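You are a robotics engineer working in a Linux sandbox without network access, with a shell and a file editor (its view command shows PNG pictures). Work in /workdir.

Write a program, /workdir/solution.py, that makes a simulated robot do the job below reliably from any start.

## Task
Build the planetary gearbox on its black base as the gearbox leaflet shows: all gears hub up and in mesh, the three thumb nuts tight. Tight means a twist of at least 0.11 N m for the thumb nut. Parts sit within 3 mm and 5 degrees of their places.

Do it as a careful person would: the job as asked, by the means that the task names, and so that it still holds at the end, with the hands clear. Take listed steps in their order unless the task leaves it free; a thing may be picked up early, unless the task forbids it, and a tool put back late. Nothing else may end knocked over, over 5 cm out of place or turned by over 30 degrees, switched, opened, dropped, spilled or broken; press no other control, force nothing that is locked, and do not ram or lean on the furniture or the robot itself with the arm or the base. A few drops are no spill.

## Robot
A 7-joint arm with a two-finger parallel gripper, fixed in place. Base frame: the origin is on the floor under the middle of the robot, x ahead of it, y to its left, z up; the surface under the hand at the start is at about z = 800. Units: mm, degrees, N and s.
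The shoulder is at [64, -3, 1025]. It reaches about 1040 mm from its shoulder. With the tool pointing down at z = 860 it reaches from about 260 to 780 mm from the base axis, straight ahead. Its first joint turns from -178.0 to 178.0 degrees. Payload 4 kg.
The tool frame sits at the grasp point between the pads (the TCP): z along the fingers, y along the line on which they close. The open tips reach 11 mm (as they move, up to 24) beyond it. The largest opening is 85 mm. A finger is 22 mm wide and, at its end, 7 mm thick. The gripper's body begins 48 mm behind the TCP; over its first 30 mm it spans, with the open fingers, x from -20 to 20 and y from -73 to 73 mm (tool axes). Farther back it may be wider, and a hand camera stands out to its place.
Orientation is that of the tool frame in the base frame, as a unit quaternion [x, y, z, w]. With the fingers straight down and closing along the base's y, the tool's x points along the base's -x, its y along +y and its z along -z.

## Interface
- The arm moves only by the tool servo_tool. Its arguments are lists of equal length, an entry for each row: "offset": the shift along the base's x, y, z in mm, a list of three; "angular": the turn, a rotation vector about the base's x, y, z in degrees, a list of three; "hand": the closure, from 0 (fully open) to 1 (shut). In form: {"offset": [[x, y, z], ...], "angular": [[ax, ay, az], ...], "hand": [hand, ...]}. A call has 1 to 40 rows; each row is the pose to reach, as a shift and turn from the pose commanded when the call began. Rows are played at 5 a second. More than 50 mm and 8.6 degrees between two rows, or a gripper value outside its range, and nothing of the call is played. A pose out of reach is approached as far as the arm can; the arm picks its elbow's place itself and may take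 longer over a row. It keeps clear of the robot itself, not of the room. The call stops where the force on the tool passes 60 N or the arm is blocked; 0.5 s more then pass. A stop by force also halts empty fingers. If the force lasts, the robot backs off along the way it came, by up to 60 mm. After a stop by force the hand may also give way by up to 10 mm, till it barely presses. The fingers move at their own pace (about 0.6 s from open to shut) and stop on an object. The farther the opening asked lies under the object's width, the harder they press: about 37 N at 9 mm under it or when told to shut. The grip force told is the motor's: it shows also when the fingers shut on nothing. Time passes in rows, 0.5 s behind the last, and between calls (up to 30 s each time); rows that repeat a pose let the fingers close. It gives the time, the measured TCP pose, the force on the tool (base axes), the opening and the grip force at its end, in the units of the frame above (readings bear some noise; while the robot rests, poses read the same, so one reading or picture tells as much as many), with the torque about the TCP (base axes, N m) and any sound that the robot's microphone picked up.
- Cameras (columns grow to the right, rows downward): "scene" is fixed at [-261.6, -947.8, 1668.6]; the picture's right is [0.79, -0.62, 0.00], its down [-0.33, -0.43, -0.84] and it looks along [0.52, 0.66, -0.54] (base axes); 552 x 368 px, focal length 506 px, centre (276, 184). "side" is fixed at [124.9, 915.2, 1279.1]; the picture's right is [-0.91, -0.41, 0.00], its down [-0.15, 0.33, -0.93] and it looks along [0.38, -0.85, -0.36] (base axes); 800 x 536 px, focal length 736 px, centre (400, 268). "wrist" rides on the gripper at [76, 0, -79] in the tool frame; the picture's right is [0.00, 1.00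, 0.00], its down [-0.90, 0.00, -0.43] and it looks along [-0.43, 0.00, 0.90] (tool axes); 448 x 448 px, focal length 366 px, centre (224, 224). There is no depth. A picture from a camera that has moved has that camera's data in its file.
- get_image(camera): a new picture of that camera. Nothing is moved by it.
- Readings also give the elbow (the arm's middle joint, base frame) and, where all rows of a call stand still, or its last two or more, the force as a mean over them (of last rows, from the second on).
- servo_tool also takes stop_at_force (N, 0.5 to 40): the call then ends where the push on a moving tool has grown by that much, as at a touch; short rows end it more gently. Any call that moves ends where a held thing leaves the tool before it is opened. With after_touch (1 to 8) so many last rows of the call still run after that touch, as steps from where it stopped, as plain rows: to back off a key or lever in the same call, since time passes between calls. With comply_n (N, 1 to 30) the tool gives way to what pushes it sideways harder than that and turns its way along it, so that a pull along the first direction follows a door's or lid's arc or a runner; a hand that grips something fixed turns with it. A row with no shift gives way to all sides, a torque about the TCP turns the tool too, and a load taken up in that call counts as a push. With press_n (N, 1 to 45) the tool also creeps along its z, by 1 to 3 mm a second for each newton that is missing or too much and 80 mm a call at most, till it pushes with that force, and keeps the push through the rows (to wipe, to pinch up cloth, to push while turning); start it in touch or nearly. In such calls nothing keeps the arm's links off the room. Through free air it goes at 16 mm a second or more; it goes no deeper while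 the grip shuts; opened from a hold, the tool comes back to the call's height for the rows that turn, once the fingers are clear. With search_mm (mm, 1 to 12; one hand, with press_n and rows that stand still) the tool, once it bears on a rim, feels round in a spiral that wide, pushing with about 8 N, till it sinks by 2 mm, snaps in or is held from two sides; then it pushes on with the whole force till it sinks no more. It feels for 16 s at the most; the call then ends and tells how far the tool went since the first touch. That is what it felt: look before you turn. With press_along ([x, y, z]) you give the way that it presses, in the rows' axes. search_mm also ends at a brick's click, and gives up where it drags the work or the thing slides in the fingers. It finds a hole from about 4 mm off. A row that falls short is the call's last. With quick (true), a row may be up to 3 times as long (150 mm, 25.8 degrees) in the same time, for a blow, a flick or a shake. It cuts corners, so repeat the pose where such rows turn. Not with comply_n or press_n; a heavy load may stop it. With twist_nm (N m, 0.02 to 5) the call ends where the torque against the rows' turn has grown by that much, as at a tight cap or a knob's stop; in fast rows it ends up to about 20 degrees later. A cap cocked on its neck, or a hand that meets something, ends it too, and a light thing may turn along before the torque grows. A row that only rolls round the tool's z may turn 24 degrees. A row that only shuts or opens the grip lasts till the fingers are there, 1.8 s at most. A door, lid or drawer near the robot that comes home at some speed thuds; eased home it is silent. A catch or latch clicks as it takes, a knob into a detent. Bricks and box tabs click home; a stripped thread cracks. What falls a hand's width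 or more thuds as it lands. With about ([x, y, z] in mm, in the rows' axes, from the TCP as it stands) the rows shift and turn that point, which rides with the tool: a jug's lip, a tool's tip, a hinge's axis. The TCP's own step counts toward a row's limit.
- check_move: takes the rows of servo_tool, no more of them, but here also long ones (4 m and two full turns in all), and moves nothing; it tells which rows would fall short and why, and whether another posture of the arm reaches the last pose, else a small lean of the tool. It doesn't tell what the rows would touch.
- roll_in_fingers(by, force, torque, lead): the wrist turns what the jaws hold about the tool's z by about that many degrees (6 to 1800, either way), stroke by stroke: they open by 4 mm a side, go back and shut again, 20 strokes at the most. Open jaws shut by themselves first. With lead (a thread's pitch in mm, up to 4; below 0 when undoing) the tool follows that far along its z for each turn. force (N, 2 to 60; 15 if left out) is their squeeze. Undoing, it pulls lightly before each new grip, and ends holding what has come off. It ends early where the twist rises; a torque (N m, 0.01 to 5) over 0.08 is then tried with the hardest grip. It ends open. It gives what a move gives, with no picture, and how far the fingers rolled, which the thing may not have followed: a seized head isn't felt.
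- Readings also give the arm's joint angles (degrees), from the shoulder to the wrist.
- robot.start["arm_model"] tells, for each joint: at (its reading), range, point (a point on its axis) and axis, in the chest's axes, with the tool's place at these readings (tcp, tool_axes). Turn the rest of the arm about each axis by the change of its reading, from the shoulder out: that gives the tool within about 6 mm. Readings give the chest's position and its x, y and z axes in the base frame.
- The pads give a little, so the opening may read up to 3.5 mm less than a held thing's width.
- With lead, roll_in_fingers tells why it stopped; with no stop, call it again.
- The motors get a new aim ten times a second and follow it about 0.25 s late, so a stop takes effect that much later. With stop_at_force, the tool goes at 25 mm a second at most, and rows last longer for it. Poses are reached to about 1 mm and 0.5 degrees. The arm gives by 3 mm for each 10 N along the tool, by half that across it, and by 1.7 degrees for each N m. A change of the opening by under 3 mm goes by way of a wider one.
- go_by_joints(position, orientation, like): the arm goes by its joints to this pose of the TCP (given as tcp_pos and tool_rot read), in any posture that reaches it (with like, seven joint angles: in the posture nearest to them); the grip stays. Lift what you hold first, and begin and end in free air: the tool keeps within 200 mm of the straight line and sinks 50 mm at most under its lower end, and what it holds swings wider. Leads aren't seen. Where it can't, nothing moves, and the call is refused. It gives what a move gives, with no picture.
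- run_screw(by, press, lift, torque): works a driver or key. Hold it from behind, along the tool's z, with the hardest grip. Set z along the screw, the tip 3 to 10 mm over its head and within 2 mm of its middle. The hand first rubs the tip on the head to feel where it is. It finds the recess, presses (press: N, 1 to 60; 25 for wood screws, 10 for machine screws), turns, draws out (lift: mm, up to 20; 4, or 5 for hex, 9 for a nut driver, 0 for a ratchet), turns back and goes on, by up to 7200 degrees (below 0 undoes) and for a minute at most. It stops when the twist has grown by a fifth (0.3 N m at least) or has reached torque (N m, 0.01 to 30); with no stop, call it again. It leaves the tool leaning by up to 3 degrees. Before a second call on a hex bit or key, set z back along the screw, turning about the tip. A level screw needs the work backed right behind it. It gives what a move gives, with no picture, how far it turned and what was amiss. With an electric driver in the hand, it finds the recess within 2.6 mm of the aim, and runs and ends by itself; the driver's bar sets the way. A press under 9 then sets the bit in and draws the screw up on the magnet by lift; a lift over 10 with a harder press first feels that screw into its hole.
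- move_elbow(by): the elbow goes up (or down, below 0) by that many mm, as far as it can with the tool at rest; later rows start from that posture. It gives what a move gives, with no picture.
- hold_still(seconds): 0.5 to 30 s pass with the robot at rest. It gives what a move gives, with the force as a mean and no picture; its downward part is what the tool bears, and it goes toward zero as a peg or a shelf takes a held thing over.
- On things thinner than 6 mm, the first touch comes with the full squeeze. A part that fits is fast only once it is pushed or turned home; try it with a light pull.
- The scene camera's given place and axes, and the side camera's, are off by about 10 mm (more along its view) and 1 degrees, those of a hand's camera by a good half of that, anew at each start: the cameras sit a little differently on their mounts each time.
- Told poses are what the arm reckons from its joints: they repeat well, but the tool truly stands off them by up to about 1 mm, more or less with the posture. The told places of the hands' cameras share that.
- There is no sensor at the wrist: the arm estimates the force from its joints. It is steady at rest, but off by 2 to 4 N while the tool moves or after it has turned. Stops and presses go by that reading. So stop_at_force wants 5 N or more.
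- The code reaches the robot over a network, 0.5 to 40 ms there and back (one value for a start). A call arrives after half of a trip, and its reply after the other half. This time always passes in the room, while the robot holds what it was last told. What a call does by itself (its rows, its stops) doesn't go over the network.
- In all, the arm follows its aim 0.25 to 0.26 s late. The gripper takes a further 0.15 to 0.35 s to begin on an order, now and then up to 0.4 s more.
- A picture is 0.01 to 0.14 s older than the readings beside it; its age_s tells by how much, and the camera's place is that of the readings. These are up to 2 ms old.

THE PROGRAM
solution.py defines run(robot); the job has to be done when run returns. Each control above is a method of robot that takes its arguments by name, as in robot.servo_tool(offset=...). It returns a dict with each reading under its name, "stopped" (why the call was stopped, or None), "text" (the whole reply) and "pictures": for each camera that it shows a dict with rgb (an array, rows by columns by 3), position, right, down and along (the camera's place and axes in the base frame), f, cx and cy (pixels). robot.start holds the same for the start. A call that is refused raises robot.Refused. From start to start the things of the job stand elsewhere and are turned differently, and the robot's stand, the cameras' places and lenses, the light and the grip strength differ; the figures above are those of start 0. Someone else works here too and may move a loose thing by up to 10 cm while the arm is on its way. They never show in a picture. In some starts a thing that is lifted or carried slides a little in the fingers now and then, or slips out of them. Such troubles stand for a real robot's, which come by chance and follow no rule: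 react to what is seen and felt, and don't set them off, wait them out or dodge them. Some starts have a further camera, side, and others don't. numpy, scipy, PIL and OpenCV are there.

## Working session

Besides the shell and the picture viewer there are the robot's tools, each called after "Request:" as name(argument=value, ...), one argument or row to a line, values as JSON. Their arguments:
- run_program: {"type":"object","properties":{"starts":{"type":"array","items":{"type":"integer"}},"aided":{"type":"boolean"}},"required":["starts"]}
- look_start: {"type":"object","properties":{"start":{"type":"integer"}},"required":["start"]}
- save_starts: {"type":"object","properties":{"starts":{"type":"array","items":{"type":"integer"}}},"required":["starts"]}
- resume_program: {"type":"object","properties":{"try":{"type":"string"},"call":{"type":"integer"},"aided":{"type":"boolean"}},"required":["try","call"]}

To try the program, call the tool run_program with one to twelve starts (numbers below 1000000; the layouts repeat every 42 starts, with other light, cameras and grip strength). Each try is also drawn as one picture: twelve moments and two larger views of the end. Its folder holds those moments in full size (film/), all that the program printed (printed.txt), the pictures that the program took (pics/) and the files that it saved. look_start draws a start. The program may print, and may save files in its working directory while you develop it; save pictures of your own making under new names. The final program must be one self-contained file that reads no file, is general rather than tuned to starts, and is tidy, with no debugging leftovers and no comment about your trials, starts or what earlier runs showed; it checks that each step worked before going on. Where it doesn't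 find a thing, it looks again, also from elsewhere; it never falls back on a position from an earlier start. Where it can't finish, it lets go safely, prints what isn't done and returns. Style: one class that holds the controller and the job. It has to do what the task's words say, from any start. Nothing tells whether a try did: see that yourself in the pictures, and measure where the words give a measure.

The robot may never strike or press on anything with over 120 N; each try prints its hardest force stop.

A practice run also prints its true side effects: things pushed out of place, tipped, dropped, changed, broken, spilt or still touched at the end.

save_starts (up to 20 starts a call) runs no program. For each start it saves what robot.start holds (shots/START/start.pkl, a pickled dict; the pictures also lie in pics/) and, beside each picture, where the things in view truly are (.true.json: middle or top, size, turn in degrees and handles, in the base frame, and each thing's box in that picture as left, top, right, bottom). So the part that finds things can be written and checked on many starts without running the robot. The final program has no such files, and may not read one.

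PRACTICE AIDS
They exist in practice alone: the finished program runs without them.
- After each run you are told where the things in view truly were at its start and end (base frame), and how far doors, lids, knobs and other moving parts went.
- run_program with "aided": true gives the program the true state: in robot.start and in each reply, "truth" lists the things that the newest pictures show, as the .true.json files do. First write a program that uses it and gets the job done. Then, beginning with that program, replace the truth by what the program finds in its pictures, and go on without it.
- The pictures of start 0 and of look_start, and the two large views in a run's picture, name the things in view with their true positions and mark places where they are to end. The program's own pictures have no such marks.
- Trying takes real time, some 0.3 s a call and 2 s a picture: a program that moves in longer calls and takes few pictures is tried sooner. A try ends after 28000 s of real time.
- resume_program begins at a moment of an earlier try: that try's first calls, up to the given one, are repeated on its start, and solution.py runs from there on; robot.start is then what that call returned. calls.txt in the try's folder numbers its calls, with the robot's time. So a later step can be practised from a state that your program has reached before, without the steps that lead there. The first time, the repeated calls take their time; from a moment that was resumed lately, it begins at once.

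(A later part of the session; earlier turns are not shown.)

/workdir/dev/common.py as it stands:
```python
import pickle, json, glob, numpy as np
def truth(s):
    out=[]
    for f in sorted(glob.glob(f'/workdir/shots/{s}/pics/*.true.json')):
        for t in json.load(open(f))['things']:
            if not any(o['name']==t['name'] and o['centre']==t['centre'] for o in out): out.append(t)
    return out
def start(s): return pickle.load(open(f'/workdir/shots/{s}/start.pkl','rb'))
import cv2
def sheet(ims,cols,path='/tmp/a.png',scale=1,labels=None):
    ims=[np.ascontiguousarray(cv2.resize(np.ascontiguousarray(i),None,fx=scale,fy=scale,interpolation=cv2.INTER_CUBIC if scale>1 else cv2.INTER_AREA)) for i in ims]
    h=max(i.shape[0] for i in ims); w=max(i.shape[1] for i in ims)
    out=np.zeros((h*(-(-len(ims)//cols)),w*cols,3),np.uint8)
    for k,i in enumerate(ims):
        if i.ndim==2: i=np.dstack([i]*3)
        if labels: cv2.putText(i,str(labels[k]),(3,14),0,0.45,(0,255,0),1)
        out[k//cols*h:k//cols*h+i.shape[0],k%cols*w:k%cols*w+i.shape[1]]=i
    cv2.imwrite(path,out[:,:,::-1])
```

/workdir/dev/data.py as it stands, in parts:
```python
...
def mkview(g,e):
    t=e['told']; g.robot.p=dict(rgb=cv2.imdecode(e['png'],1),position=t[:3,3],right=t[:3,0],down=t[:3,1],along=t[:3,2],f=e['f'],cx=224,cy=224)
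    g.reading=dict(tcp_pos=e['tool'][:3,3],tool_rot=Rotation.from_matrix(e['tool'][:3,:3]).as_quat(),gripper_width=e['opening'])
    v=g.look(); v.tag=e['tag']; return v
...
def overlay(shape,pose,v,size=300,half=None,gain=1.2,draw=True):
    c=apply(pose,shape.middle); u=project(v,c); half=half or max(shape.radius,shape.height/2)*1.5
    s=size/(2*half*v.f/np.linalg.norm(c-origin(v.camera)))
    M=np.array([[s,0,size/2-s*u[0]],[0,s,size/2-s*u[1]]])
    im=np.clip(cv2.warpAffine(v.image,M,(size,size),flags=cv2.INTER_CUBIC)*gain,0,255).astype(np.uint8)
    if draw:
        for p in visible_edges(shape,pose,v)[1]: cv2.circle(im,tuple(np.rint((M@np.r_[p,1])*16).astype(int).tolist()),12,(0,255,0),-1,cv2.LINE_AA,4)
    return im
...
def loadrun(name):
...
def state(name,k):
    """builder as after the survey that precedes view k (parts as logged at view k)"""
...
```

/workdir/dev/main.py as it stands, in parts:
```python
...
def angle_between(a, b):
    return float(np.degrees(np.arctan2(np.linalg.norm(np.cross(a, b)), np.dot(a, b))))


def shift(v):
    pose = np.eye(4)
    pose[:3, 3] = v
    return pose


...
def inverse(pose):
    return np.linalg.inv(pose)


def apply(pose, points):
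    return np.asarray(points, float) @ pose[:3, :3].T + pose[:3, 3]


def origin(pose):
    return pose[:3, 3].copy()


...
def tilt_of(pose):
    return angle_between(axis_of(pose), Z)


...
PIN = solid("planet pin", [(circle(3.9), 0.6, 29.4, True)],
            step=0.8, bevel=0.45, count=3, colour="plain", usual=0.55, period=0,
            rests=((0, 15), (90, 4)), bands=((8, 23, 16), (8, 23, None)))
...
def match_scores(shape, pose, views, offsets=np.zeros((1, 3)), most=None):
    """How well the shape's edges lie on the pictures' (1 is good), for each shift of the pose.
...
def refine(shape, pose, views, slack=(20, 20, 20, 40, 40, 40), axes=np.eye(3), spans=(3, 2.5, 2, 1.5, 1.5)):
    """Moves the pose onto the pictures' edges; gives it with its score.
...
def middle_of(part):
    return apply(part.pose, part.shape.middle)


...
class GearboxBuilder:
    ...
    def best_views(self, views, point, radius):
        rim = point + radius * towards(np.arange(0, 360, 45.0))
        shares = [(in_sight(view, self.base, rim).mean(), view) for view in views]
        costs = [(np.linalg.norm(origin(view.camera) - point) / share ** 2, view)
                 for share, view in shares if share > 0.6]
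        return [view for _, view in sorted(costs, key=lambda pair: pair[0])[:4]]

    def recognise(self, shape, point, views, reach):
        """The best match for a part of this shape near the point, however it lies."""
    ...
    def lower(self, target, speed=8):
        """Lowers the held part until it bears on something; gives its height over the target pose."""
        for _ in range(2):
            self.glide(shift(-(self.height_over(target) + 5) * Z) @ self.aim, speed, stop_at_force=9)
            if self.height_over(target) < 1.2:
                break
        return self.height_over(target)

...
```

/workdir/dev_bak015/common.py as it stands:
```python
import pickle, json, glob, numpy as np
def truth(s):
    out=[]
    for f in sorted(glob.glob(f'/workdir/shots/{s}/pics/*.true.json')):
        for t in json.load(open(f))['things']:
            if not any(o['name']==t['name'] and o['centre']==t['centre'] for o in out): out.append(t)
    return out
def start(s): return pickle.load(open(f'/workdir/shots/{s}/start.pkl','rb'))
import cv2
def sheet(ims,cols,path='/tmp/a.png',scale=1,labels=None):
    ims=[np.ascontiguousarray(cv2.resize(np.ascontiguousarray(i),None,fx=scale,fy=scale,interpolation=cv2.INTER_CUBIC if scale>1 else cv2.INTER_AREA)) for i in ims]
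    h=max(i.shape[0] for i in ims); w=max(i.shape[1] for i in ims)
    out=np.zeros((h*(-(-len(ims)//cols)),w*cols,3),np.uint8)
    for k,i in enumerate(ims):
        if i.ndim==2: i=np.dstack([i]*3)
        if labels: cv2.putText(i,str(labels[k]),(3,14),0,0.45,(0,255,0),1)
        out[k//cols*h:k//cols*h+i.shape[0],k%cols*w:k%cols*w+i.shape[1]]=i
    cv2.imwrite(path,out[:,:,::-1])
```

Request:
run_program(
  starts=[84,85,86,87,88,89,90,91,92,93],
)

```text
start 84: the program ran to its end; ended at 2115 s after 753 calls; force stops 0; side effects: none; picture: runs/016_start84/film.png
truly, at the start (base frame, mm): planet pin middle [613.0, 271.0, 815.0], turned 111.0 degrees; planet gear middle [348.0, 185.0, 810.0], turned 53.0 degrees; planet pin middle [608.0, 155.0, 815.0], turned -41.0 degrees; planet gear middle [604.0, 431.0, 810.0], turned 43.0 degrees; planet pin middle [638.0, -11.0, 815.0], turned -40.0 degrees; planet gear middle [609.0, 213.0, 810.0], turned -77.0 degrees; sun gear middle [366.0, 83.0, 810.0], turned 170.0 degrees; ring gear middle [369.0, -16.0, 834.0], turned -81.0 degrees; bearing bridge middle [405.0, -379.0, 815.0], turned 73.0 degrees; thumb nut middle [613.0, -202.0, 807.0], turned 119.0 degrees; thumb nut middle [562.0, -37.0, 807.0], turned 79.0 degrees; thumb nut middle [579.0, -165.0, 811.0], turned -87.0 degrees; gearbox base middle [520.0, 55.0, 860.0], turned -90.0 degrees; ring board middle [470.0, -227.0, 804.0], turned -90.0 degrees
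truly, at the end (base frame, mm): planet pin middle [489.0, 55.0, 871.0], turned 24.0 degrees; planet gear middle [489.0, 55.0, 876.0], turned 22.0 degrees; planet pin middle [525.0, 34.0, 871.0], turned -140.0 degrees; planet gear middle [525.0, 75.0, 876.0], turned 53.0 degrees; planet gear middle [525.0, 34.0, 876.0], turned 173.0 degrees; sun gear middle [513.0, 55.0, 876.0], turned 171.0 degrees; ring gear middle [514.0, 55.0, 900.0], turned -78.0 degrees; bearing bridge middle [507.0, 43.0, 916.0], turned 150.0 degrees; thumb nut middle [568.0, 55.0, 920.0], turned -137.0 degrees; thumb nut middle [486.0, 103.0, 920.0], turned -108.0 degrees; thumb nut middle [486.0, 7.0, 920.0], turned -160.0 degrees; gearbox base middle [520.0, 55.0, 860.0], turned -90.0 degrees; gear board middle [452.0, 260.0, 809.0], turned -88.0 degrees; ring board middle [470.0, -227.0, 804.0], turned -90.0 degrees
truly, parts that move: vise release button slides from 0 (shut) to 6 (open) mm: -0 at the start, -0 to -0 on the way, -0 at the end; vise handle turns from 0 (shut) to 360 (open) degrees: 0 at the start, 0 to 0 on the way, 0 at the end
The gearbox is built and its three thumb nuts are tight.
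fitted 12 real 3834 cpu 145 MB 363

start 85: the program ran to its end; ended at 2202 s after 709 calls; force stops 0; side effects: none; picture: runs/016_start85/film.png
truly, at the start (base frame, mm): planet pin middle [590.0, 391.0, 815.0], turned 144.0 degrees; planet gear middle [352.0, 248.0, 810.0], turned 4.0 degrees; planet pin middle [561.0, 318.0, 804.0], turned -89.0 degrees; planet gear middle [389.0, 305.0, 810.0], turned -37.0 degrees; planet pin middle [336.0, 105.0, 815.0], turned -141.0 degrees; planet gear middle [451.0, 499.0, 818.0], turned 87.0 degrees; sun gear middle [612.0, 198.0, 810.0], turned 93.0 degrees; ring gear middle [408.0, 0.0, 842.0], turned 115.0 degrees; bearing bridge middle [406.0, -184.0, 815.0], turned -103.0 degrees; thumb nut middle [612.0, 305.0, 807.0], turned -91.0 degrees; thumb nut middle [530.0, -24.0, 815.0], turned -70.0 degrees; thumb nut middle [390.0, 152.0, 807.0], turned -142.0 degrees; gearbox base middle [520.0, 205.0, 860.0], turned -90.0 degrees; gear board middle [490.0, 425.0, 809.0], turned -90.0 degrees
truly, at the end (base frame, mm): planet pin middle [525.0, 184.0, 871.0], turned 71.0 degrees; planet gear middle [525.0, 184.0, 876.0], turned -84.0 degrees; planet pin middle [489.0, 205.0, 871.0], turned 106.0 degrees; planet gear middle [525.0, 225.0, 876.0], turned -22.0 degrees; planet pin middle [525.0, 226.0, 871.0], turned -125.0 degrees; planet gear middle [489.0, 205.0, 876.0], turned 7.0 degrees; sun gear middle [513.0, 205.0, 876.0], turned 67.0 degrees; ring gear middle [513.0, 205.0, 900.0], turned 137.0 degrees; bearing bridge middle [527.0, 205.0, 916.0], turned -90.0 degrees; thumb nut middle [486.0, 157.0, 920.0], turned -57.0 degrees; thumb nut middle [568.0, 205.0, 920.0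], turned 29.0 degrees; thumb nut middle [486.0, 253.0, 920.0], turned -100.0 degrees; gearbox base middle [520.0, 205.0, 860.0], turned -90.0 degrees; ring board middle [508.0, -50.0, 804.0], turned -83.0 degrees
truly, parts that move: vise handle turns from 0 (shut) to 360 (open) degrees: 0 at the start, 0 to 0 on the way, 0 at the end; vise jaw slides from 0 (shut) to 97 (open) mm: 61.6 at the start, 61.6 to 61.6 on the way, 61.6 at the end
The gearbox is built and its three thumb nuts are tight.
fitted 12 real 4003 cpu 143 MB 360

start 86: the program ran to its end; ended at 2255 s after 675 calls; force stops 0; side effects: none; picture: runs/016_start86/film.png
truly, at the start (base frame, mm): planet pin middle [573.0, 104.0, 815.0], turned 158.0 degrees; planet gear middle [507.0, 85.0, 810.0], turned -29.0 degrees; planet pin middle [761.0, -40.0, 815.0], turned 120.0 degrees; planet gear middle [507.0, 32.0, 810.0], turned -15.0 degrees; planet pin middle [486.0, -27.0, 815.0], turned -31.0 degrees; planet gear middle [702.0, 306.0, 810.0], turned 162.0 degrees; sun gear middle [577.0, 150.0, 815.0], turned -86.0 degrees; ring gear middle [521.0, -218.0, 839.0], turned -125.0 degrees; bearing bridge middle [553.0, -419.0, 817.0], turned -40.0 degrees; thumb nut middle [764.0, -200.0, 807.0], turned -42.0 degrees; thumb nut middle [734.0, -317.0, 810.0], turned 99.0 degrees; thumb nut middle [819.0, -219.0, 807.0], turned -156.0 degrees; gearbox base middle [670.0, -95.0, 860.0], turned -90.0 degrees; gear board middle [640.0, 125.0, 809.0], turned -90.0 degrees
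truly, at the end (base frame, mm): planet pin middle [675.0, -116.0, 871.0], turned 104.0 degrees; planet gear middle [640.0, -95.0, 876.0], turned -29.0 degrees; planet gear middle [675.0, -116.0, 876.0], turned -60.0 degrees; planet pin middle [675.0, -74.0, 871.0], turned 13.0 degrees; planet gear middle [675.0, -74.0, 876.0], turned -148.0 degrees; sun gear middle [663.0, -95.0, 876.0], turned -105.0 degrees; ring gear middle [664.0, -95.0, 900.0], turned -115.0 degrees; bearing bridge middle [657.0, -83.0, 916.0], turned 30.0 degrees; thumb nut middle [718.0, -95.0, 920.0], turned 22.0 degrees; thumb nut middle [635.0, -143.0, 920.0], turned -114.0 degrees; thumb nut middle [636.0, -47.0, 920.0], turned -41.0 degrees; gearbox base middle [670.0, -95.0, 860.0], turned -90.0 degrees
truly, parts that move: vise release button slides from 0 (shut) to 6 (open) mm: -0 at the start, -0 to -0 on the way, -0 at the end
The gearbox is built and its three thumb nuts are tight.
fitted 12 real 4333 cpu 136 MB 309

start 87: the program ran to its end; ended at 1861 s after 586 calls; force stops 0; side effects: none; picture: runs/016_start87/film.png
truly, at the start (base frame, mm): planet pin middle [581.0, 186.0, 815.0], turned 66.0 degrees; planet gear middle [430.0, 392.0, 810.0], turned -21.0 degrees; planet pin middle [620.0, 45.0, 815.0], turned 104.0 degrees; planet gear middle [389.0, 69.0, 810.0], turned 15.0 degrees; planet pin middle [616.0, 290.0, 815.0], turned -164.0 degrees; planet gear middle [602.0, -98.0, 810.0], turned 47.0 degrees; sun gear middle [545.0, 406.0, 810.0], turned 108.0 degrees; ring gear middle [397.0, -140.0, 842.0], turned 15.0 degrees; bearing bridge middle [535.0, -335.0, 817.0], turned -74.0 degrees; thumb nut middle [569.0, -168.0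, 815.0], turned -73.0 degrees; thumb nut middle [358.0, -281.0, 807.0], turned 19.0 degrees; thumb nut middle [692.0, -218.0, 807.0], turned -52.0 degrees; ring board middle [480.0, -235.0, 804.0], turned -90.0 degrees; gearbox base middle [520.0, 5.0, 860.0], turned -90.0 degrees
truly, at the end (base frame, mm): planet pin middle [525.0, 25.0, 871.0], turned 89.0 degrees; planet gear middle [489.0, 5.0, 876.0], turned -87.0 degrees; planet pin middle [489.0, 5.0, 871.0], turned -56.0 degrees; planet gear middle [525.0, 25.0, 876.0], turned 64.0 degrees; planet pin middle [525.0, -16.0, 871.0], turned 107.0 degrees; planet gear middle [525.0, -16.0, 876.0], turned 2.0 degrees; sun gear middle [513.0, 5.0, 876.0], turned 42.0 degrees; ring gear middle [513.0, 5.0, 900.0], turned 16.0 degrees; bearing bridge middle [527.0, 5.0, 916.0], turned -91.0 degrees; thumb nut middle [485.0, 52.0, 920.0], turned 28.0 degrees; thumb nut middle [568.0, 5.0, 920.0], turned 110.0 degrees; thumb nut middle [485.0, -43.0, 920.0], turned 51.0 degrees; gearbox base middle [520.0, 5.0, 860.0], turned -90.0 degrees; ring board middle [480.0, -235.0, 804.0], turned -90.0 degrees; gear board middle [490.0, 225.0, 809.0], turned -90.0 degrees
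The gearbox is built and its three thumb nuts are tight.
fitted 12 real 3580 cpu 117 MB 359

start 88: the program ran to its end; ended at 1721 s after 570 calls; force stops 0; side effects: none; picture: runs/016_start88/film.png
truly, at the start (base frame, mm): planet pin middle [771.0, -20.0, 815.0], turned -50.0 degrees; planet gear middle [700.0, 122.0, 810.0], turned 142.0 degrees; planet pin middle [754.0, -72.0, 815.0], turned 160.0 degrees; planet gear middle [460.0, -52.0, 810.0], turned 170.0 degrees; planet pin middle [649.0, 328.0, 815.0], turned -39.0 degrees; planet gear middle [627.0, 111.0, 815.0], turned -15.0 degrees; sun gear middle [511.0, 14.0, 810.0], turned 16.0 degrees; ring gear middle [593.0, -177.0, 842.0], turned -81.0 degrees; bearing bridge middle [559.0, -371.0, 817.0], turned 14.0 degrees; thumb nut middle [780.0, -285.0, 807.0], turned -125.0 degrees; thumb nut middle [765.0, -140.0, 807.0], turned -7.0 degrees; thumb nut middle [710.0, -116.0, 807.0], turned -22.0 degrees; gear board middle [561.0, 224.0, 809.0], turned -88.0 degrees; gearbox base middle [620.0, 5.0, 860.0], turned -90.0 degrees
truly, at the end (base frame, mm): planet pin middle [625.0, 26.0, 871.0], turned 19.0 degrees; planet gear middle [590.0, 5.0, 876.0], turned 92.0 degrees; planet pin middle [626.0, -16.0, 871.0], turned 129.0 degrees; planet gear middle [626.0, 26.0, 876.0], turned -85.0 degrees; planet pin middle [589.0, 5.0, 871.0], turned -68.0 degrees; planet gear middle [626.0, -15.0, 876.0], turned -56.0 degrees; sun gear middle [613.0, 5.0, 876.0], turned 132.0 degrees; ring gear middle [614.0, 5.0, 900.0], turned -64.0 degrees; bearing bridge middle [607.0, 17.0, 916.0], turned 30.0 degrees; thumb nut middle [586.0, 53.0, 920.0], turned -6.0 degrees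; thumb nut middle [668.0, 5.0, 920.0], turned 92.0 degrees; thumb nut middle [586.0, -43.0, 920.0], turned 58.0 degrees; gearbox base middle [620.0, 5.0, 860.0], turned -90.0 degrees; ring board middle [552.0, -235.0, 804.0], turned -90.0 degrees; gear board middle [561.0, 224.0, 809.0], turned -88.0 degrees
truly, parts that move: vise release button slides from 0 (shut) to 6 (open) mm: -0 at the start, -0 to -0 on the way, -0 at the end
The gearbox is built and its three thumb nuts are tight.
fitted 12 real 3120 cpu 113 MB 299

start 89: the program ran to its end; ended at 1861 s after 637 calls; force stops 0; side effects: none; picture: runs/016_start89/film.png
truly, at the start (base frame, mm): planet pin middle [431.0, 520.0, 815.0], turned 39.0 degrees; planet gear middle [318.0, 565.0, 818.0], turned -9.0 degrees; planet pin middle [491.0, 377.0, 815.0], turned 10.0 degrees; planet gear middle [469.0, 643.0, 810.0], turned 165.0 degrees; planet pin middle [237.0, 421.0, 815.0], turned -4.0 degrees; planet gear middle [473.0, 283.0, 810.0], turned -75.0 degrees; sun gear middle [201.0, 473.0, 810.0], turned 116.0 degrees; ring gear middle [230.0, 232.0, 839.0], turned 19.0 degrees; bearing bridge middle [269.0, -7.0, 817.0], turned -32.0 degrees; thumb nut middle [472.0, 346.0, 807.0], turned 95.0 degrees; thumb nut middle [382.0, 40.0, 815.0], turned -154.0 degrees; thumb nut middle [473.0, 179.0, 807.0], turned 76.0 degrees; gearbox base middle [370.0, 355.0, 860.0], turned -90.0 degrees; ring board middle [324.0, 109.0, 804.0], turned -93.0 degrees
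truly, at the end (base frame, mm): planet pin middle [376.0, 334.0, 871.0], turned 82.0 degrees; planet gear middle [376.0, 334.0, 876.0], turned 60.0 degrees; planet pin middle [340.0, 355.0, 871.0], turned -33.0 degrees; planet gear middle [340.0, 355.0, 876.0], turned 118.0 degrees; planet pin middle [376.0, 376.0, 871.0], turned -13.0 degrees; planet gear middle [376.0, 376.0, 876.0], turned -30.0 degrees; sun gear middle [364.0, 355.0, 876.0], turned 77.0 degrees; ring gear middle [364.0, 355.0, 900.0], turned -75.0 degrees; bearing bridge middle [357.0, 367.0, 916.0], turned 30.0 degrees; thumb nut middle [336.0, 307.0, 920.0], turned -140.0 degrees; thumb nut middle [419.0, 355.0, 920.0], turned -44.0 degrees; thumb nut middle [336.0, 402.0, 920.0], turned 176.0 degrees; gearbox base middle [371.0, 355.0, 860.0], turned -90.0 degrees; ring board middle [324.0, 109.0, 804.0], turned -93.0 degrees
truly, parts that move: vise release button slides from 0 (shut) to 6 (open) mm: -0 at the start, -0 to -0 on the way, -0 at the end; vise handle turns from 0 (shut) to 360 (open) degrees: 0 at the start, 0 to 0 on the way, 0 at the end
The gearbox is built and its three thumb nuts are tight.
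fitted 12 real 3479 cpu 163 MB 358

start 90: the program ran to its end; ended at 1808 s after 598 calls; force stops 0; side effects: none; picture: runs/016_start90/film.png
truly, at the start (base frame, mm): planet pin middle [636.0, 165.0, 823.0], turned 44.0 degrees; planet gear middle [600.0, 121.0, 818.0], turned -139.0 degrees; planet pin middle [611.0, 208.0, 823.0], turned -107.0 degrees; planet gear middle [703.0, 260.0, 814.0], turned -175.0 degrees; planet pin middle [567.0, -7.0, 815.0], turned 65.0 degrees; planet gear middle [754.0, 113.0, 810.0], turned -16.0 degrees; sun gear middle [542.0, 93.0, 810.0], turned 178.0 degrees; ring gear middle [738.0, -353.0, 839.0], turned -89.0 degrees; bearing bridge middle [551.0, -390.0, 815.0], turned -166.0 degrees; thumb nut middle [796.0, -74.0, 807.0], turned -80.0 degrees; thumb nut middle [616.0, -121.0, 815.0], turned 113.0 degrees; thumb nut middle [496.0, -178.0, 807.0], turned -65.0 degrees; gear board middle [634.0, 219.0, 809.0], turned -92.0 degrees; gearbox base middle [670.0, 5.0, 860.0], turned -90.0 degrees
truly, at the end (base frame, mm): planet pin middle [639.0, 5.0, 871.0], turned 35.0 degrees; planet gear middle [639.0, 5.0, 876.0], turned -128.0 degrees; planet pin middle [675.0, 26.0, 871.0], turned -80.0 degrees; planet gear middle [675.0, 26.0, 876.0], turned -128.0 degrees; planet pin middle [675.0, -16.0, 871.0], turned 26.0 degrees; sun gear middle [663.0, 5.0, 876.0], turned 144.0 degrees; ring gear middle [663.0, 5.0, 900.0], turned -68.0 degrees; bearing bridge middle [677.0, 5.0, 916.0], turned -90.0 degrees; thumb nut middle [718.0, 5.0, 920.0], turned 10.0 degrees; thumb nut middle [635.0, 53.0, 920.0], turned -121.0 degrees; thumb nut middle [635.0, -43.0, 920.0], turned 28.0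 degrees; gearbox base middle [670.0, 5.0, 860.0], turned -90.0 degrees
truly, parts that move: vise release button slides from 0 (shut) to 6 (open) mm: -0 at the start, -0 to -0 on the way, -0 at the end
The gearbox is built and its three thumb nuts are tight.
fitted 12 real 3507 cpu 165 MB 358

start 91: the program ran to its end; ended at 1947 s after 687 calls; force stops 0; side effects: none; picture: runs/016_start91/film.png
truly, at the start (base frame, mm): planet pin middle [651.0, 272.0, 815.0], turned 47.0 degrees; planet gear middle [419.0, 143.0, 810.0], turned -43.0 degrees; planet pin middle [475.0, 129.0, 815.0], turned -141.0 degrees; planet gear middle [646.0, 330.0, 810.0], turned -8.0 degrees; planet pin middle [488.0, 332.0, 823.0], turned 35.0 degrees; planet gear middle [408.0, 254.0, 810.0], turned 173.0 degrees; sun gear middle [607.0, 271.0, 810.0], turned -59.0 degrees; ring gear middle [424.0, 47.0, 834.0], turned -114.0 degrees; bearing bridge middle [578.0, -340.0, 817.0], turned 161.0 degrees; thumb nut middle [513.0, -60.0, 811.0], turned -161.0 degrees; thumb nut middle [657.0, 185.0, 807.0], turned -145.0 degrees; thumb nut middle [689.0, -10.0, 807.0], turned 166.0 degrees; gear board middle [515.0, 312.0, 809.0], turned -94.0 degrees
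truly, at the end (base frame, mm): planet pin middle [539.0, 55.0, 871.0], turned -4.0 degrees; planet gear middle [575.0, 76.0, 876.0], turned -24.0 degrees; planet pin middle [575.0, 76.0, 871.0], turned -119.0 degrees; planet gear middle [575.0, 34.0, 876.0], turned -144.0 degrees; planet pin middle [575.0, 34.0, 871.0], turned -34.0 degrees; planet gear middle [539.0, 55.0, 876.0], turned 157.0 degrees; sun gear middle [563.0, 55.0, 876.0], turned -53.0 degrees; ring gear middle [564.0, 55.0, 900.0], turned -113.0 degrees; bearing bridge middle [556.0, 43.0, 916.0], turned 150.0 degrees; thumb nut middle [535.0, 8.0, 920.0], turned 29.0 degrees; thumb nut middle [536.0, 103.0, 920.0], turned -121.0 degrees; thumb nut middle [618.0, 55.0, 920.0], turned 159.0 degrees; gearbox base middle [570.0, 55.0, 860.0], turned -90.0 degrees; ring board middle [540.0, -210.0, 804.0], turned -71.0 degrees
truly, parts that move: vise release button slides from 0 (shut) to 6 (open) mm: -0 at the start, -0 to -0 on the way, -0 at the end
The gearbox is built and its three thumb nuts are tight.
fitted 12 real 3513 cpu 158 MB 359

start 92: the program ran to its end; ended at 1906 s after 676 calls; force stops 0; side effects: none; picture: runs/016_start92/film.png
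truly, at the start (base frame, mm): planet pin middle [568.0, 273.0, 823.0], turned -99.0 degrees; planet gear middle [485.0, 145.0, 810.0], turned -115.0 degrees; planet pin middle [703.0, -65.0, 815.0], turned 33.0 degrees; planet gear middle [485.0, -31.0, 810.0], turned 93.0 degrees; planet pin middle [624.0, 403.0, 815.0], turned -127.0 degrees; planet gear middle [680.0, 157.0, 810.0], turned 137.0 degrees; sun gear middle [458.0, 295.0, 810.0], turned -141.0 degrees; ring gear middle [435.0, -126.0, 838.0], turned 112.0 degrees; bearing bridge middle [551.0, -304.0, 817.0], turned 162.0 degrees; thumb nut middle [509.0, 31.0, 807.0], turned 104.0 degrees; thumb nut middle [577.0, -116.0, 815.0], turned 142.0 degrees; thumb nut middle [684.0, -291.0, 807.0], turned 4.0 degrees; ring board middle [555.0, -203.0, 804.0], turned -91.0 degrees; gearbox base middle [620.0, 55.0, 860.0], turned -90.0 degrees
truly, at the end (base frame, mm): planet pin middle [625.0, 34.0, 871.0], turned -161.0 degrees; planet gear middle [589.0, 55.0, 876.0], turned -150.0 degrees; planet gear middle [625.0, 76.0, 876.0], turned -180.0 degrees; planet pin middle [589.0, 55.0, 871.0], turned -150.0 degrees; planet gear middle [625.0, 34.0, 876.0], turned 0.0 degrees; sun gear middle [613.0, 55.0, 876.0], turned 164.0 degrees; ring gear middle [613.0, 55.0, 900.0], turned 125.0 degrees; bearing bridge middle [607.0, 43.0, 916.0], turned 150.0 degrees; thumb nut middle [586.0, 102.0, 920.0], turned 37.0 degrees; thumb nut middle [668.0, 55.0, 920.0], turned -129.0 degrees; thumb nut middle [586.0, 7.0, 920.0], turned 103.0 degrees; gearbox base middle [620.0, 55.0, 860.0], turned -90.0 degrees; ring board middle [555.0, -203.0, 804.0], turned -91.0 degrees
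truly, parts that move: vise handle turns from 0 (shut) to 360 (open) degrees: 0 at the start, 0 to 0 on the way, 0 at the end
The gearbox is built and its three thumb nuts are tight.
fitted 12 real 3392 cpu 158 MB 360

start 93: the program ran to its end; ended at 1512 s after 463 calls; force stops 0; side effects: none; picture: runs/016_start93/film.png
truly, at the start (base frame, mm): planet pin middle [335.0, 72.0, 815.0], turned -145.0 degrees; planet gear middle [440.0, 523.0, 810.0], turned -11.0 degrees; planet pin middle [606.0, 391.0, 815.0], turned 120.0 degrees; planet gear middle [356.0, 224.0, 810.0], turned -115.0 degrees; planet pin middle [581.0, 16.0, 815.0], turned -5.0 degrees; planet gear middle [361.0, 170.0, 810.0], turned -57.0 degrees; sun gear middle [422.0, 361.0, 810.0], turned 21.0 degrees; ring gear middle [357.0, -49.0, 839.0], turned 163.0 degrees; bearing bridge middle [406.0, -256.0, 817.0], turned 144.0 degrees; thumb nut middle [633.0, 121.0, 807.0], turned -64.0 degrees; thumb nut middle [544.0, -220.0, 815.0], turned 142.0 degrees; thumb nut middle [347.0, -134.0, 807.0], turned -175.0 degrees; gearbox base middle [520.0, 105.0, 860.0], turned -90.0 degrees; gear board middle [498.0, 312.0, 809.0], turned -87.0 degrees; gearbox leaflet middle [780.0, 310.0, 933.0], turned -92.0 degrees
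truly, at the end (base frame, mm): planet pin middle [525.0, 125.0, 871.0], turned -99.0 degrees; planet gear middle [489.0, 105.0, 876.0], turned -63.0 degrees; planet pin middle [525.0, 84.0, 871.0], turned 27.0 degrees; planet gear middle [525.0, 84.0, 876.0], turned 145.0 degrees; planet gear middle [525.0, 125.0, 876.0], turned -34.0 degrees; sun gear middle [513.0, 105.0, 876.0], turned -42.0 degrees; ring gear middle [513.0, 105.0, 900.0], turned -176.0 degrees; bearing bridge middle [507.0, 93.0, 916.0], turned 150.0 degrees; thumb nut middle [485.0, 57.0, 920.0], turned 54.0 degrees; thumb nut middle [568.0, 105.0, 920.0], turned -114.0 degrees; thumb nut middle [486.0, 153.0, 920.0], turned -54.0 degrees; gearbox base middle [520.0, 105.0, 860.0], turned -90.0 degrees; ring board middle [480.0, -135.0, 804.0], turned -90.0 degrees; gear board middle [498.0, 312.0, 809.0], turned -87.0 degrees
truly, parts that move: vise release button slides from 0 (shut) to 6 (open) mm: -0 at the start, -0 to -0 on the way, -0 at the end
The gearbox is built and its three thumb nuts are tight.
fitted 12 real 2972 cpu 81 MB 298
```

```bash
cd /workdir/dev; cp -r /workdir/dev /workdir/dev_bak016; cat > ev.py <<'E'
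import re,sys,glob
for d in sorted(glob.glob(f'/workdir/runs/{sys.argv[1]}*')):
    print('==',d.split('/')[-1]); o=[]; name=''; n0=0; low=9; tq=[]
    for l in open(d+'/log.txt'):
        if 'thud' in l or 'crack' in l: o.append('THUD' if 'thud' in l else 'CRACK')
        if 'search_mm' in l: o.append('srch')
        m=re.match(r'@(\d+) v(\d+) ([A-Z_]+) ?(.*)',l)
        if not m: continue
        n,v,k,r=m.groups(); nums=re.findall(r'-?\d+\.?\d*',r)
        if k=='FIT':
            plain=[x for x in o if not re.match(r'I|PICK|INSE|STAR|C|SET_',x)]
            if plain and not (n0==0 and len(plain)==1) or o.count('SET_')>2: print('  ',f'@{n0}',name,*o)
            o=[]; n0=n
        elif k=='SURVEY': o.append(f'S(v{v})')
        elif k=='INSPECT': o.append(f"{'I' if r[0]=='T' else 'i'}{float(nums[4]):.1f}"+(f"/t{float(nums[3]):.0f}/z{float(nums[2]):.0f}" if r[0]=='T' else ''))
        elif k=='CONFIRM':
            o.append(f"{'C' if r[0]=='T' else 'c'}{nums[0]}"); name=' '.join(r.split()[1:3])
            if r[0]=='T': low=min(low,float(nums[0]))
        elif k=='PLAN_RESCUE': o.append('noplan' if 'None' in r else 'rescue')
        elif k=='TIGHTEN': tq.append(r[0])
        elif k in('PICK','SET_DOWN','INSERT','START_THREAD'): o.append(k[:4] if r[0]=='T' else f'!{k[:4].lower()}@{n}')
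    if o: print('  ',f'@{n0}',*o,'FAILED')
    print('   lowest confirm',low,'tight',''.join(tq))
E
python3 ev.py 016
```

```text
== 016_start84
   @392 thumb nut I1.1/t7/z806 PICK !star@409 c0.10 S(v159) I1.1/t6/z806 !pick@485 S(v191) I1.1/t6/z807 PICK STAR C1.03
   @590 thumb nut I0.8/t89/z811 PICK SET_ I0.8/t91/z818 !pick@632 S(v235) I1.2/t89/z819 PICK SET_ I1.1/t1/z815 PICK STAR C0.95
   lowest confirm 0.89 tight TTT
== 016_start85
   @146 planet pin i0.6 i0.5 i0.5 i0.2 I0.9/t90/z803 PICK SET_ I0.9/t90/z804 PICK SET_ I1.1/t0/z815 PICK INSE C1.08
   @358 planet gear i0.0 S(v144) I2.0/t0/z810 PICK INSE C1.31
   @571 thumb nut S(v213) I1.0/t0/z807 PICK STAR C0.95
   lowest confirm 0.87 tight TTT
== 016_start86
   @144 planet pin i0.5 i0.6 I0.8/t1/z816 i0.5 i0.4 i0.5 i0.3 PICK SET_ I1.3/t0/z815 PICK INSE C1.22
   lowest confirm 0.9 tight TTT
== 016_start87
   @140 planet pin I0.6/t0/z816 i0.3 I0.7/t0/z815 i0.4 i0.4 PICK INSE C1.12
   @337 ring gear I1.2/t0/z842 PICK THUD !inse@351 c0.07 S(v144) I2.0/t0/z841 PICK INSE C1.10
   lowest confirm 0.89 tight TTT
== 016_start88
   lowest confirm 0.88 tight TTT
== 016_start89
   @184 sun gear i0.0 S(v92) I2.2/t0/z811 PICK INSE C1.29
   @477 thumb nut S(v184) I1.1/t1/z807 PICK STAR C0.98
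   lowest confirm 0.89 tight TTT
== 016_start90
   @178 sun gear i0.1 S(v90) I2.5/t0/z810 PICK INSE C1.35
   lowest confirm 0.89 tight TTT
== 016_start91
   @173 sun gear i0.4 I1.4/t0/z810 PICK INSE C1.23
   @242 planet gear I1.2/t1/z809 PICK !inse@259 c0.15 S(v116) I1.6/t129/z811 PICK SET_ I0.8/t90/z821 PICK SET_ I1.3/t1/z817 PICK INSE C1.25
   lowest confirm 0.87 tight TTT
== 016_start92
   @175 sun gear I1.6/t0/z810 PICK !inse@189 c-0.04 S(v95) I1.6/t0/z810 PICK INSE C1.34
   @504 thumb nut I1.0/t0/z808 PICK !star@518 c0.05 S(v199) i0.1 S(v226) I1.0/t6/z807 PICK STAR C0.93
   lowest confirm 0.87 tight TTT
== 016_start93
   lowest confirm 0.93 tight TTT
```

View /workdir/runs/016_start90/film.png

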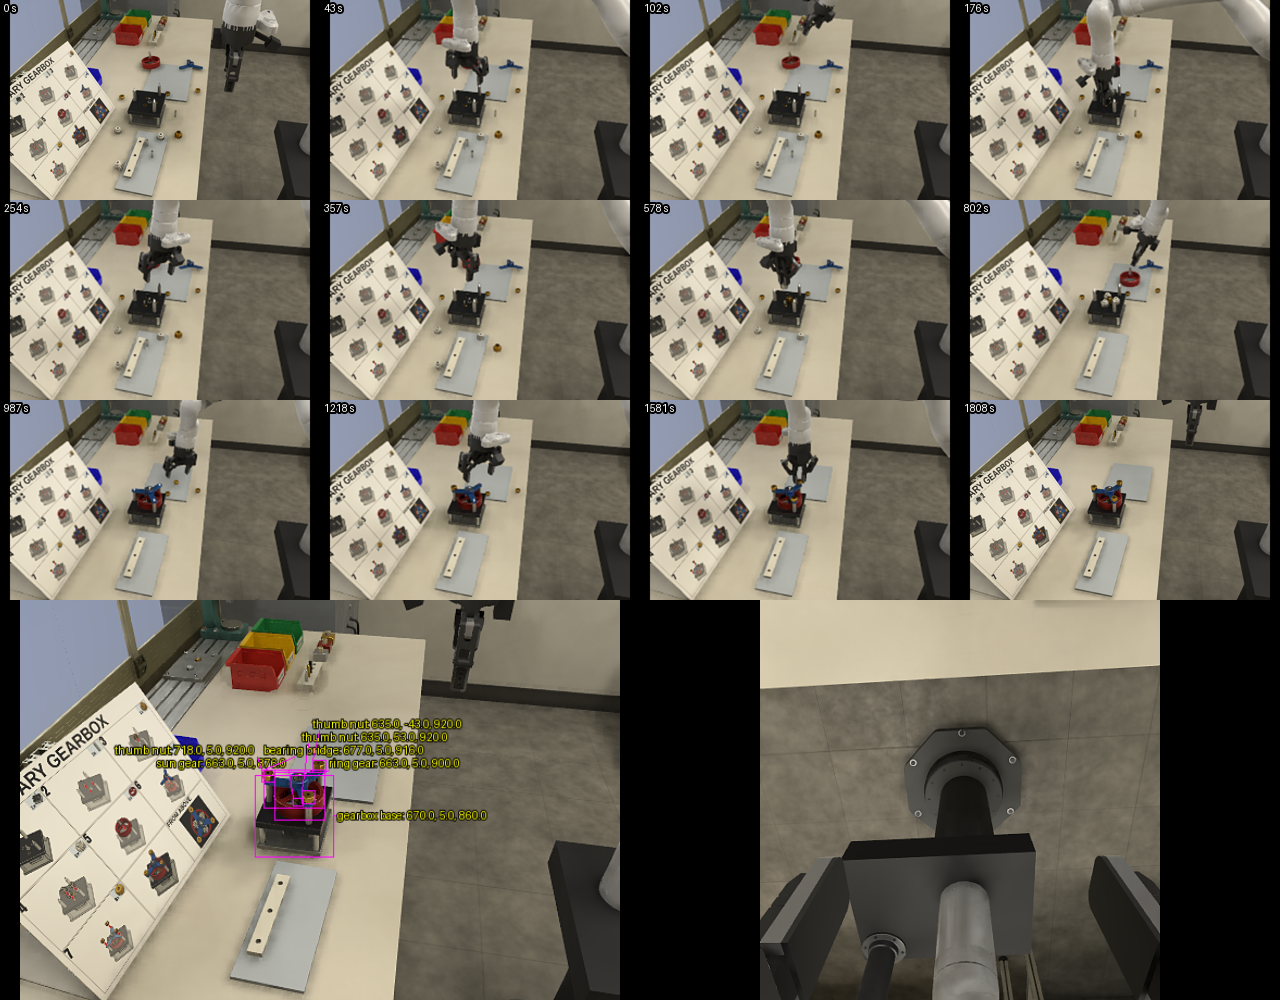

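```bash
cd /workdir/dev; show(){ grep -v "#" ../runs/016_start$1/log.txt | awk -v a=$2 -v b=$3 '/^@/{n=$1; gsub(/@/,"",n)} {if(n+0>=a&&n+0<=b) print}' | grep -v "CHECK_GRIP\|LOWER" | grep "$4" | sed 's/planet pin/pin/; s/  */ /g' | cut -c1-120; echo; }; show 86 0 230 "pin" | tail -22; show 87 0 215 pin | tail -17;  show 92 518 650 "nut\|SURV"; show 91 0 190 "sun\|nut"; for n in 85 89; do grep VIEW_BASE ../runs/016_start$n/log.txt | cut -d' ' -f4-11 | uniq -c; done
```

```text
 pin [ 546. -429. 824.] t1 s0.65 
 pin [812. 56. 815.] t2 s0.62 
 pin [674. 202. 814.] t89 s0.62 
 pin [954. 24. 805.] t89 s0.46
@85 v38 INSPECT True pin [486.02 -27.01 814.92] tilt 0.62 score 1.38 was 1.38
@93 v40 PICK True pin [486.01 -27.01 814.94] pitch 0.00 roll -3.22 gap 11 w 8.00 20.60
@113 v45 VIEW_BASE 4 [663.51 -95.29 866.2 ] tilt 0.0 spin -0.1 []
@113 v45 CONFIRM True pin 1.12
@117 v47 INSPECT True pin [573.84 103.67 815.19] tilt 0.58 score 1.19 was 1.19
@125 v49 PICK True pin [573.45 103.56 815.2 ] pitch 0.00 roll 6.83 gap 11 w 8.00 21.10
@144 v54 VIEW_BASE 4 [663.51 -95.29 866.2 ] tilt 0.0 spin -0.1 []
@144 v54 CONFIRM True pin 1.14
@151 v57 INSPECT False pin [670.69 64.6 831.62] tilt 0.43 score 0.53 was 0.80
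@160 v60 INSPECT False pin [670.57 185.14 831.59] tilt 1.87 score 0.55 was 0.76
@171 v63 INSPECT True pin [761.3 -39.99 815.56] tilt 0.89 score 0.76 was 0.76
@179 v66 INSPECT False pin [ 549.76 -423.25 813.13] tilt 89.10 score 0.52 was 0.65
@191 v69 INSPECT False pin [810.67 58.88 817.34] tilt 5.11 score 0.44 was 0.62
@198 v72 INSPECT False pin [663.4 197.9 825.17] tilt 2.25 score 0.48 was 0.62
@206 v75 INSPECT False pin [943.76 20.32 804.91] tilt 89.92 score 0.29 was 0.46
@206 v75 PLAN_MOVE [518.81 179.86 845.64] tilt 180.0 spin 21.3 part [518.81 179.86 801.2 ] tilt 0.0 spin 180.0
@216 v77 PICK True pin [760.68 -39.86 815.55] pitch 0.00 roll -159.51 gap 11 w 8.00 21.00

@80 v38 INSPECT True pin [580.98 186.21 815.37] tilt 0.63 score 1.06 was 1.06
@89 v40 PICK True pin [581.26 186.49 815.37] pitch 0.00 roll -6.02 gap 11 w 7.90 21.70
@107 v45 VIEW_BASE 4 [512.87 5.33 866.07] tilt 0.0 spin 0.1 []
@107 v45 CONFIRM True pin 1.18
@113 v47 INSPECT True pin [615.41 290.78 814.2 ] tilt 0.28 score 1.17 was 1.17
@122 v49 PICK True pin [615.72 290.67 814.2 ] pitch 0.00 roll 23.49 gap 11 w 7.90 22.00
@140 v54 VIEW_BASE 4 [512.87 5.33 866.07] tilt 0.0 spin 0.1 []
@140 v54 CONFIRM True pin 1.19
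@150 v57 INSPECT True pin [660.62 51.5 816.32] tilt 0.24 score 0.63 was 0.63
@158 v60 INSPECT False pin [519.86 166.84 822.94] tilt 90.07 score 0.30 was 0.78
@166 v63 INSPECT True pin [620.34 45.25 815.1 ] tilt 0.29 score 0.70 was 0.70
@173 v66 INSPECT False pin [ 524.04 -337.79 812.56] tilt 89.76 score 0.42 was 0.53
@185 v69 INSPECT False pin [675.23 88.89 805.24] tilt 90.45 score 0.42 was 0.52
@194 v71 PICK True pin [619.78 45.8 815.1 ] pitch 0.00 roll 157.18 gap 11 w 7.90 22.30
@212 v76 VIEW_BASE 4 [512.87 5.33 866.07] tilt 0.0 spin 0.1 []
@212 v76 CONFIRM True pin 1.12

@529 v175 CONFIRM False thumb nut 0.05
@577 v199 SURVEY [[692.0, -260.0, 806.0]] 
 thumb nut [ 686. -264. 807.] t14 s1.70
@587 v202 INSPECT False thumb nut [ 677.21 -270.39 811.93] tilt 89.98 score 0.06 was 1.70
@636 v226 SURVEY [[692.0, -260.0, 806.0]] 
 thumb nut [ 676. -334. 807.] t8 s1.08
@643 v228 INSPECT True thumb nut [ 675.35 -334.09 806.91] tilt 6.39 score 1.03 was 1.03

 thumb nut [689. -8. 807.] t9 s1.11 
 thumb nut [656. 185. 807.] t9 s1.09 
 thumb nut [604. 270. 811.] t23 s0.55 
 sun gear [517. -62. 810.] t97 s0.63 
@181 v66 INSPECT False sun gear [517.67 -57.54 811.43] tilt 124.06 score 0.41 was 0.63
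@187 v68 INSPECT True sun gear [606.95 271.73 809.53] tilt 0.45 score 1.44 was 1.44

     13 4 [512.55 205.19 865.84] tilt 0.0 spin 0.0
      4 4 [513.86 205.26 865.84] tilt 0.0 spin 0.0
     11 4 [362.67 355.78 866.62] tilt 0.0 spin -0.0
      5 4 [363.95 355.88 866.62] tilt 0.0 spin 0.2
```

```bash
cd /workdir/dev; export OMP_NUM_THREADS=1 OPENBLAS_NUM_THREADS=1; cat >> data.py <<'E'
def surveys(E):
    out=[]; k=0; new=any(e['tag']=='view_base' for e in E)
    while k<len(E):
        if E[k]['tag']=='survey':
            j=k
            while j+1<len(E) and E[j+1]['tag']=='survey' and j-k<23: j+=1
            out.append((k-4*new,j)); k=j
        k+=1
    return out
E
cat > t23.py <<'E'
from data import *
ims=[];lab=[]
for n,sets in (('86',(([761,-40,815],(61,62,63)),([670.6,185,831],(58,59,60)))),('87',(([620,45,815],(61,62,63)),([660.6,51.5,816],(55,56,57))))):
  g,E,V=state('016_start'+n,60)
  for c,ks in sets:
    W=[mkview(g,E[k]) for k in ks]
    p=g.recognise(PIN,np.array(c,float),W,8); print(c,middle_of(p),tilt_of(p.pose),p.score)
    ims+=[overlay(PIN,p.pose,v,size=220,half=30) for v in W]; lab+=[f'{k} {match_scores(PIN,p.pose,[v])[0]:.2f} {angle_between(origin(v.camera)-c,Z):.0f}deg {np.linalg.norm(origin(v.camera)-c):.0f}' for k,v in zip(ks,W)]
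sheet(ims,6,labels=lab)
E
python3 t23.py
```

```text
[761, -40, 815] [761.29 -40.04 815.34] 0.9112031442746028 0.7329467443935347
[670.6, 185, 831] [670.54 185.04 831.58] 1.7507264478392681 0.5508835364807574
[620, 45, 815] [620.36  45.26 815.13] 0.2376167143050037 0.7407350611637293
[660.6, 51.5, 816] [660.52  51.69 816.1 ] 0.2356210187868715 0.6865596794044044
```

View /tmp/a.png

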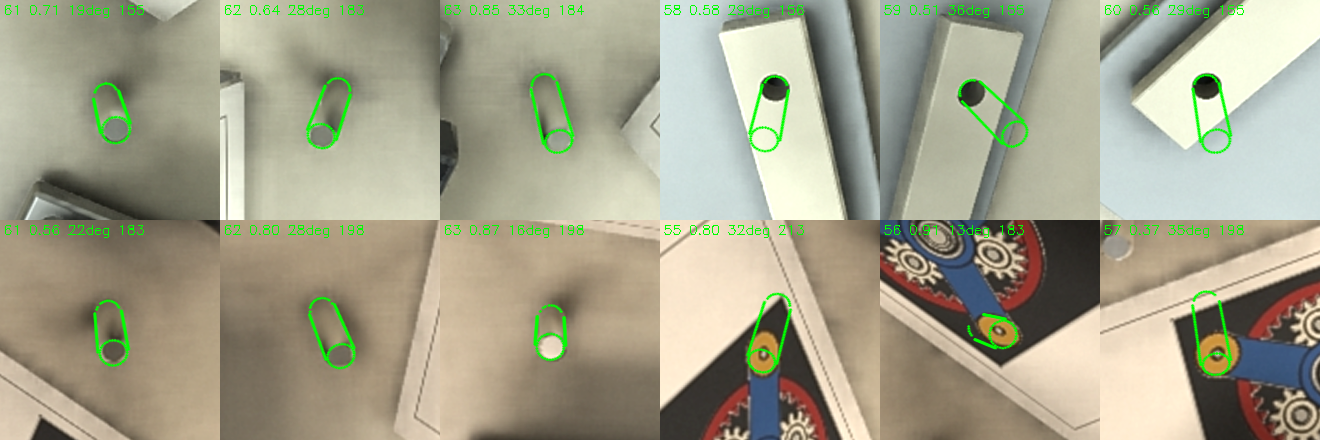

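```bash
cd /workdir/dev; export OMP_NUM_THREADS=1 OPENBLAS_NUM_THREADS=1; cat > t29.py <<'E'
from data import *
import re,main,copy
P2=copy.copy(PIN); P2.rims=PIN.rims[PIN.rims[:,0,2]>5]
P3=copy.copy(P2); P3.walls=PIN.walls[PIN.walls[:,0,2]>10]
R={True:[],False:[]}; RS={True:[],False:[]}
for d in sorted(glob.glob('/workdir/runs/01[56]_*')):
    name=d.split('/')[-1]; g,E=loadrun(name); prev=-1; L=open(d+'/log.txt').read()
    picks=[np.array(m.split(),float) for m in re.findall(r'PICK True planet pin \[(.*?)\]',L)]
    S=surveys(E); cache={}
    for m in re.finditer(r'@(\d+) v(\d+) ([A-Z_]+) ?(.*)',L):
        v=int(m[2])
        q=m[3]=='INSPECT' and re.match(r'(True|False) planet pin \[(.*)\] tilt (\S+) score (\S+)',m[4])
        if q and float(q[3])<15 and float(q[4])>.4:
            c=np.array(q[2].split(),float); real=any(np.linalg.norm(c-p)<3 for p in picks)
            loc=apply(inverse(g.base),c)
            ks=[k for k in range(max(prev+1,v-2),v+1) if E[k]['tag']=='inspect']; W=[mkview(g,E[k]) for k in ks]
            a,b=[s for s in S if s[1]<=v][-1]
            if a not in cache: cache={a:[mkview(g,e) for e in E[a:b+1]]}
            SV=g.best_views(cache[a],c,8)
            if real or c[2]>825:
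                R[real].append([refine(s,shift(c-PIN.middle),W,(9,9,.5,1,1,20))[1] for s in (PIN,P2,P3)])
                RS[real].append([refine(s,shift(c-PIN.middle),SV,(9,9,.5,1,1,20))[1] for s in (PIN,P2,P3)])
        prev=v
for nm,r in(('close',R),('survey',RS)):
  for k,v in r.items(): print(nm,k,len(v)); print(np.percentile(v,[0,5,25,50,90,100],axis=0).T)
E
python3 t29.py
```

```text
close True 74
[[0.7  0.85 1.04 1.18 1.35 1.48]
 [0.74 0.88 1.1  1.2  1.41 1.54]
 [0.72 0.95 1.12 1.25 1.43 1.58]]
close False 23
[[ 0.39  0.42  0.46  0.47  0.59  0.62]
 [-0.    0.03  0.06  0.16  0.43  0.54]
 [-0.09 -0.06  0.    0.06  0.4   0.57]]
survey True 74
[[-0.01  0.01  0.93  1.12  1.31  1.43]
 [-0.01  0.01  1.07  1.17  1.34  1.51]
 [-0.01  0.01  1.07  1.2   1.35  1.5 ]]
survey False 23
[[ 0.04  0.12  0.44  0.55  0.8   0.82]
 [-0.02 -0.01  0.13  0.28  0.53  0.55]
 [-0.13 -0.06  0.05  0.24  0.44  0.49]]
```

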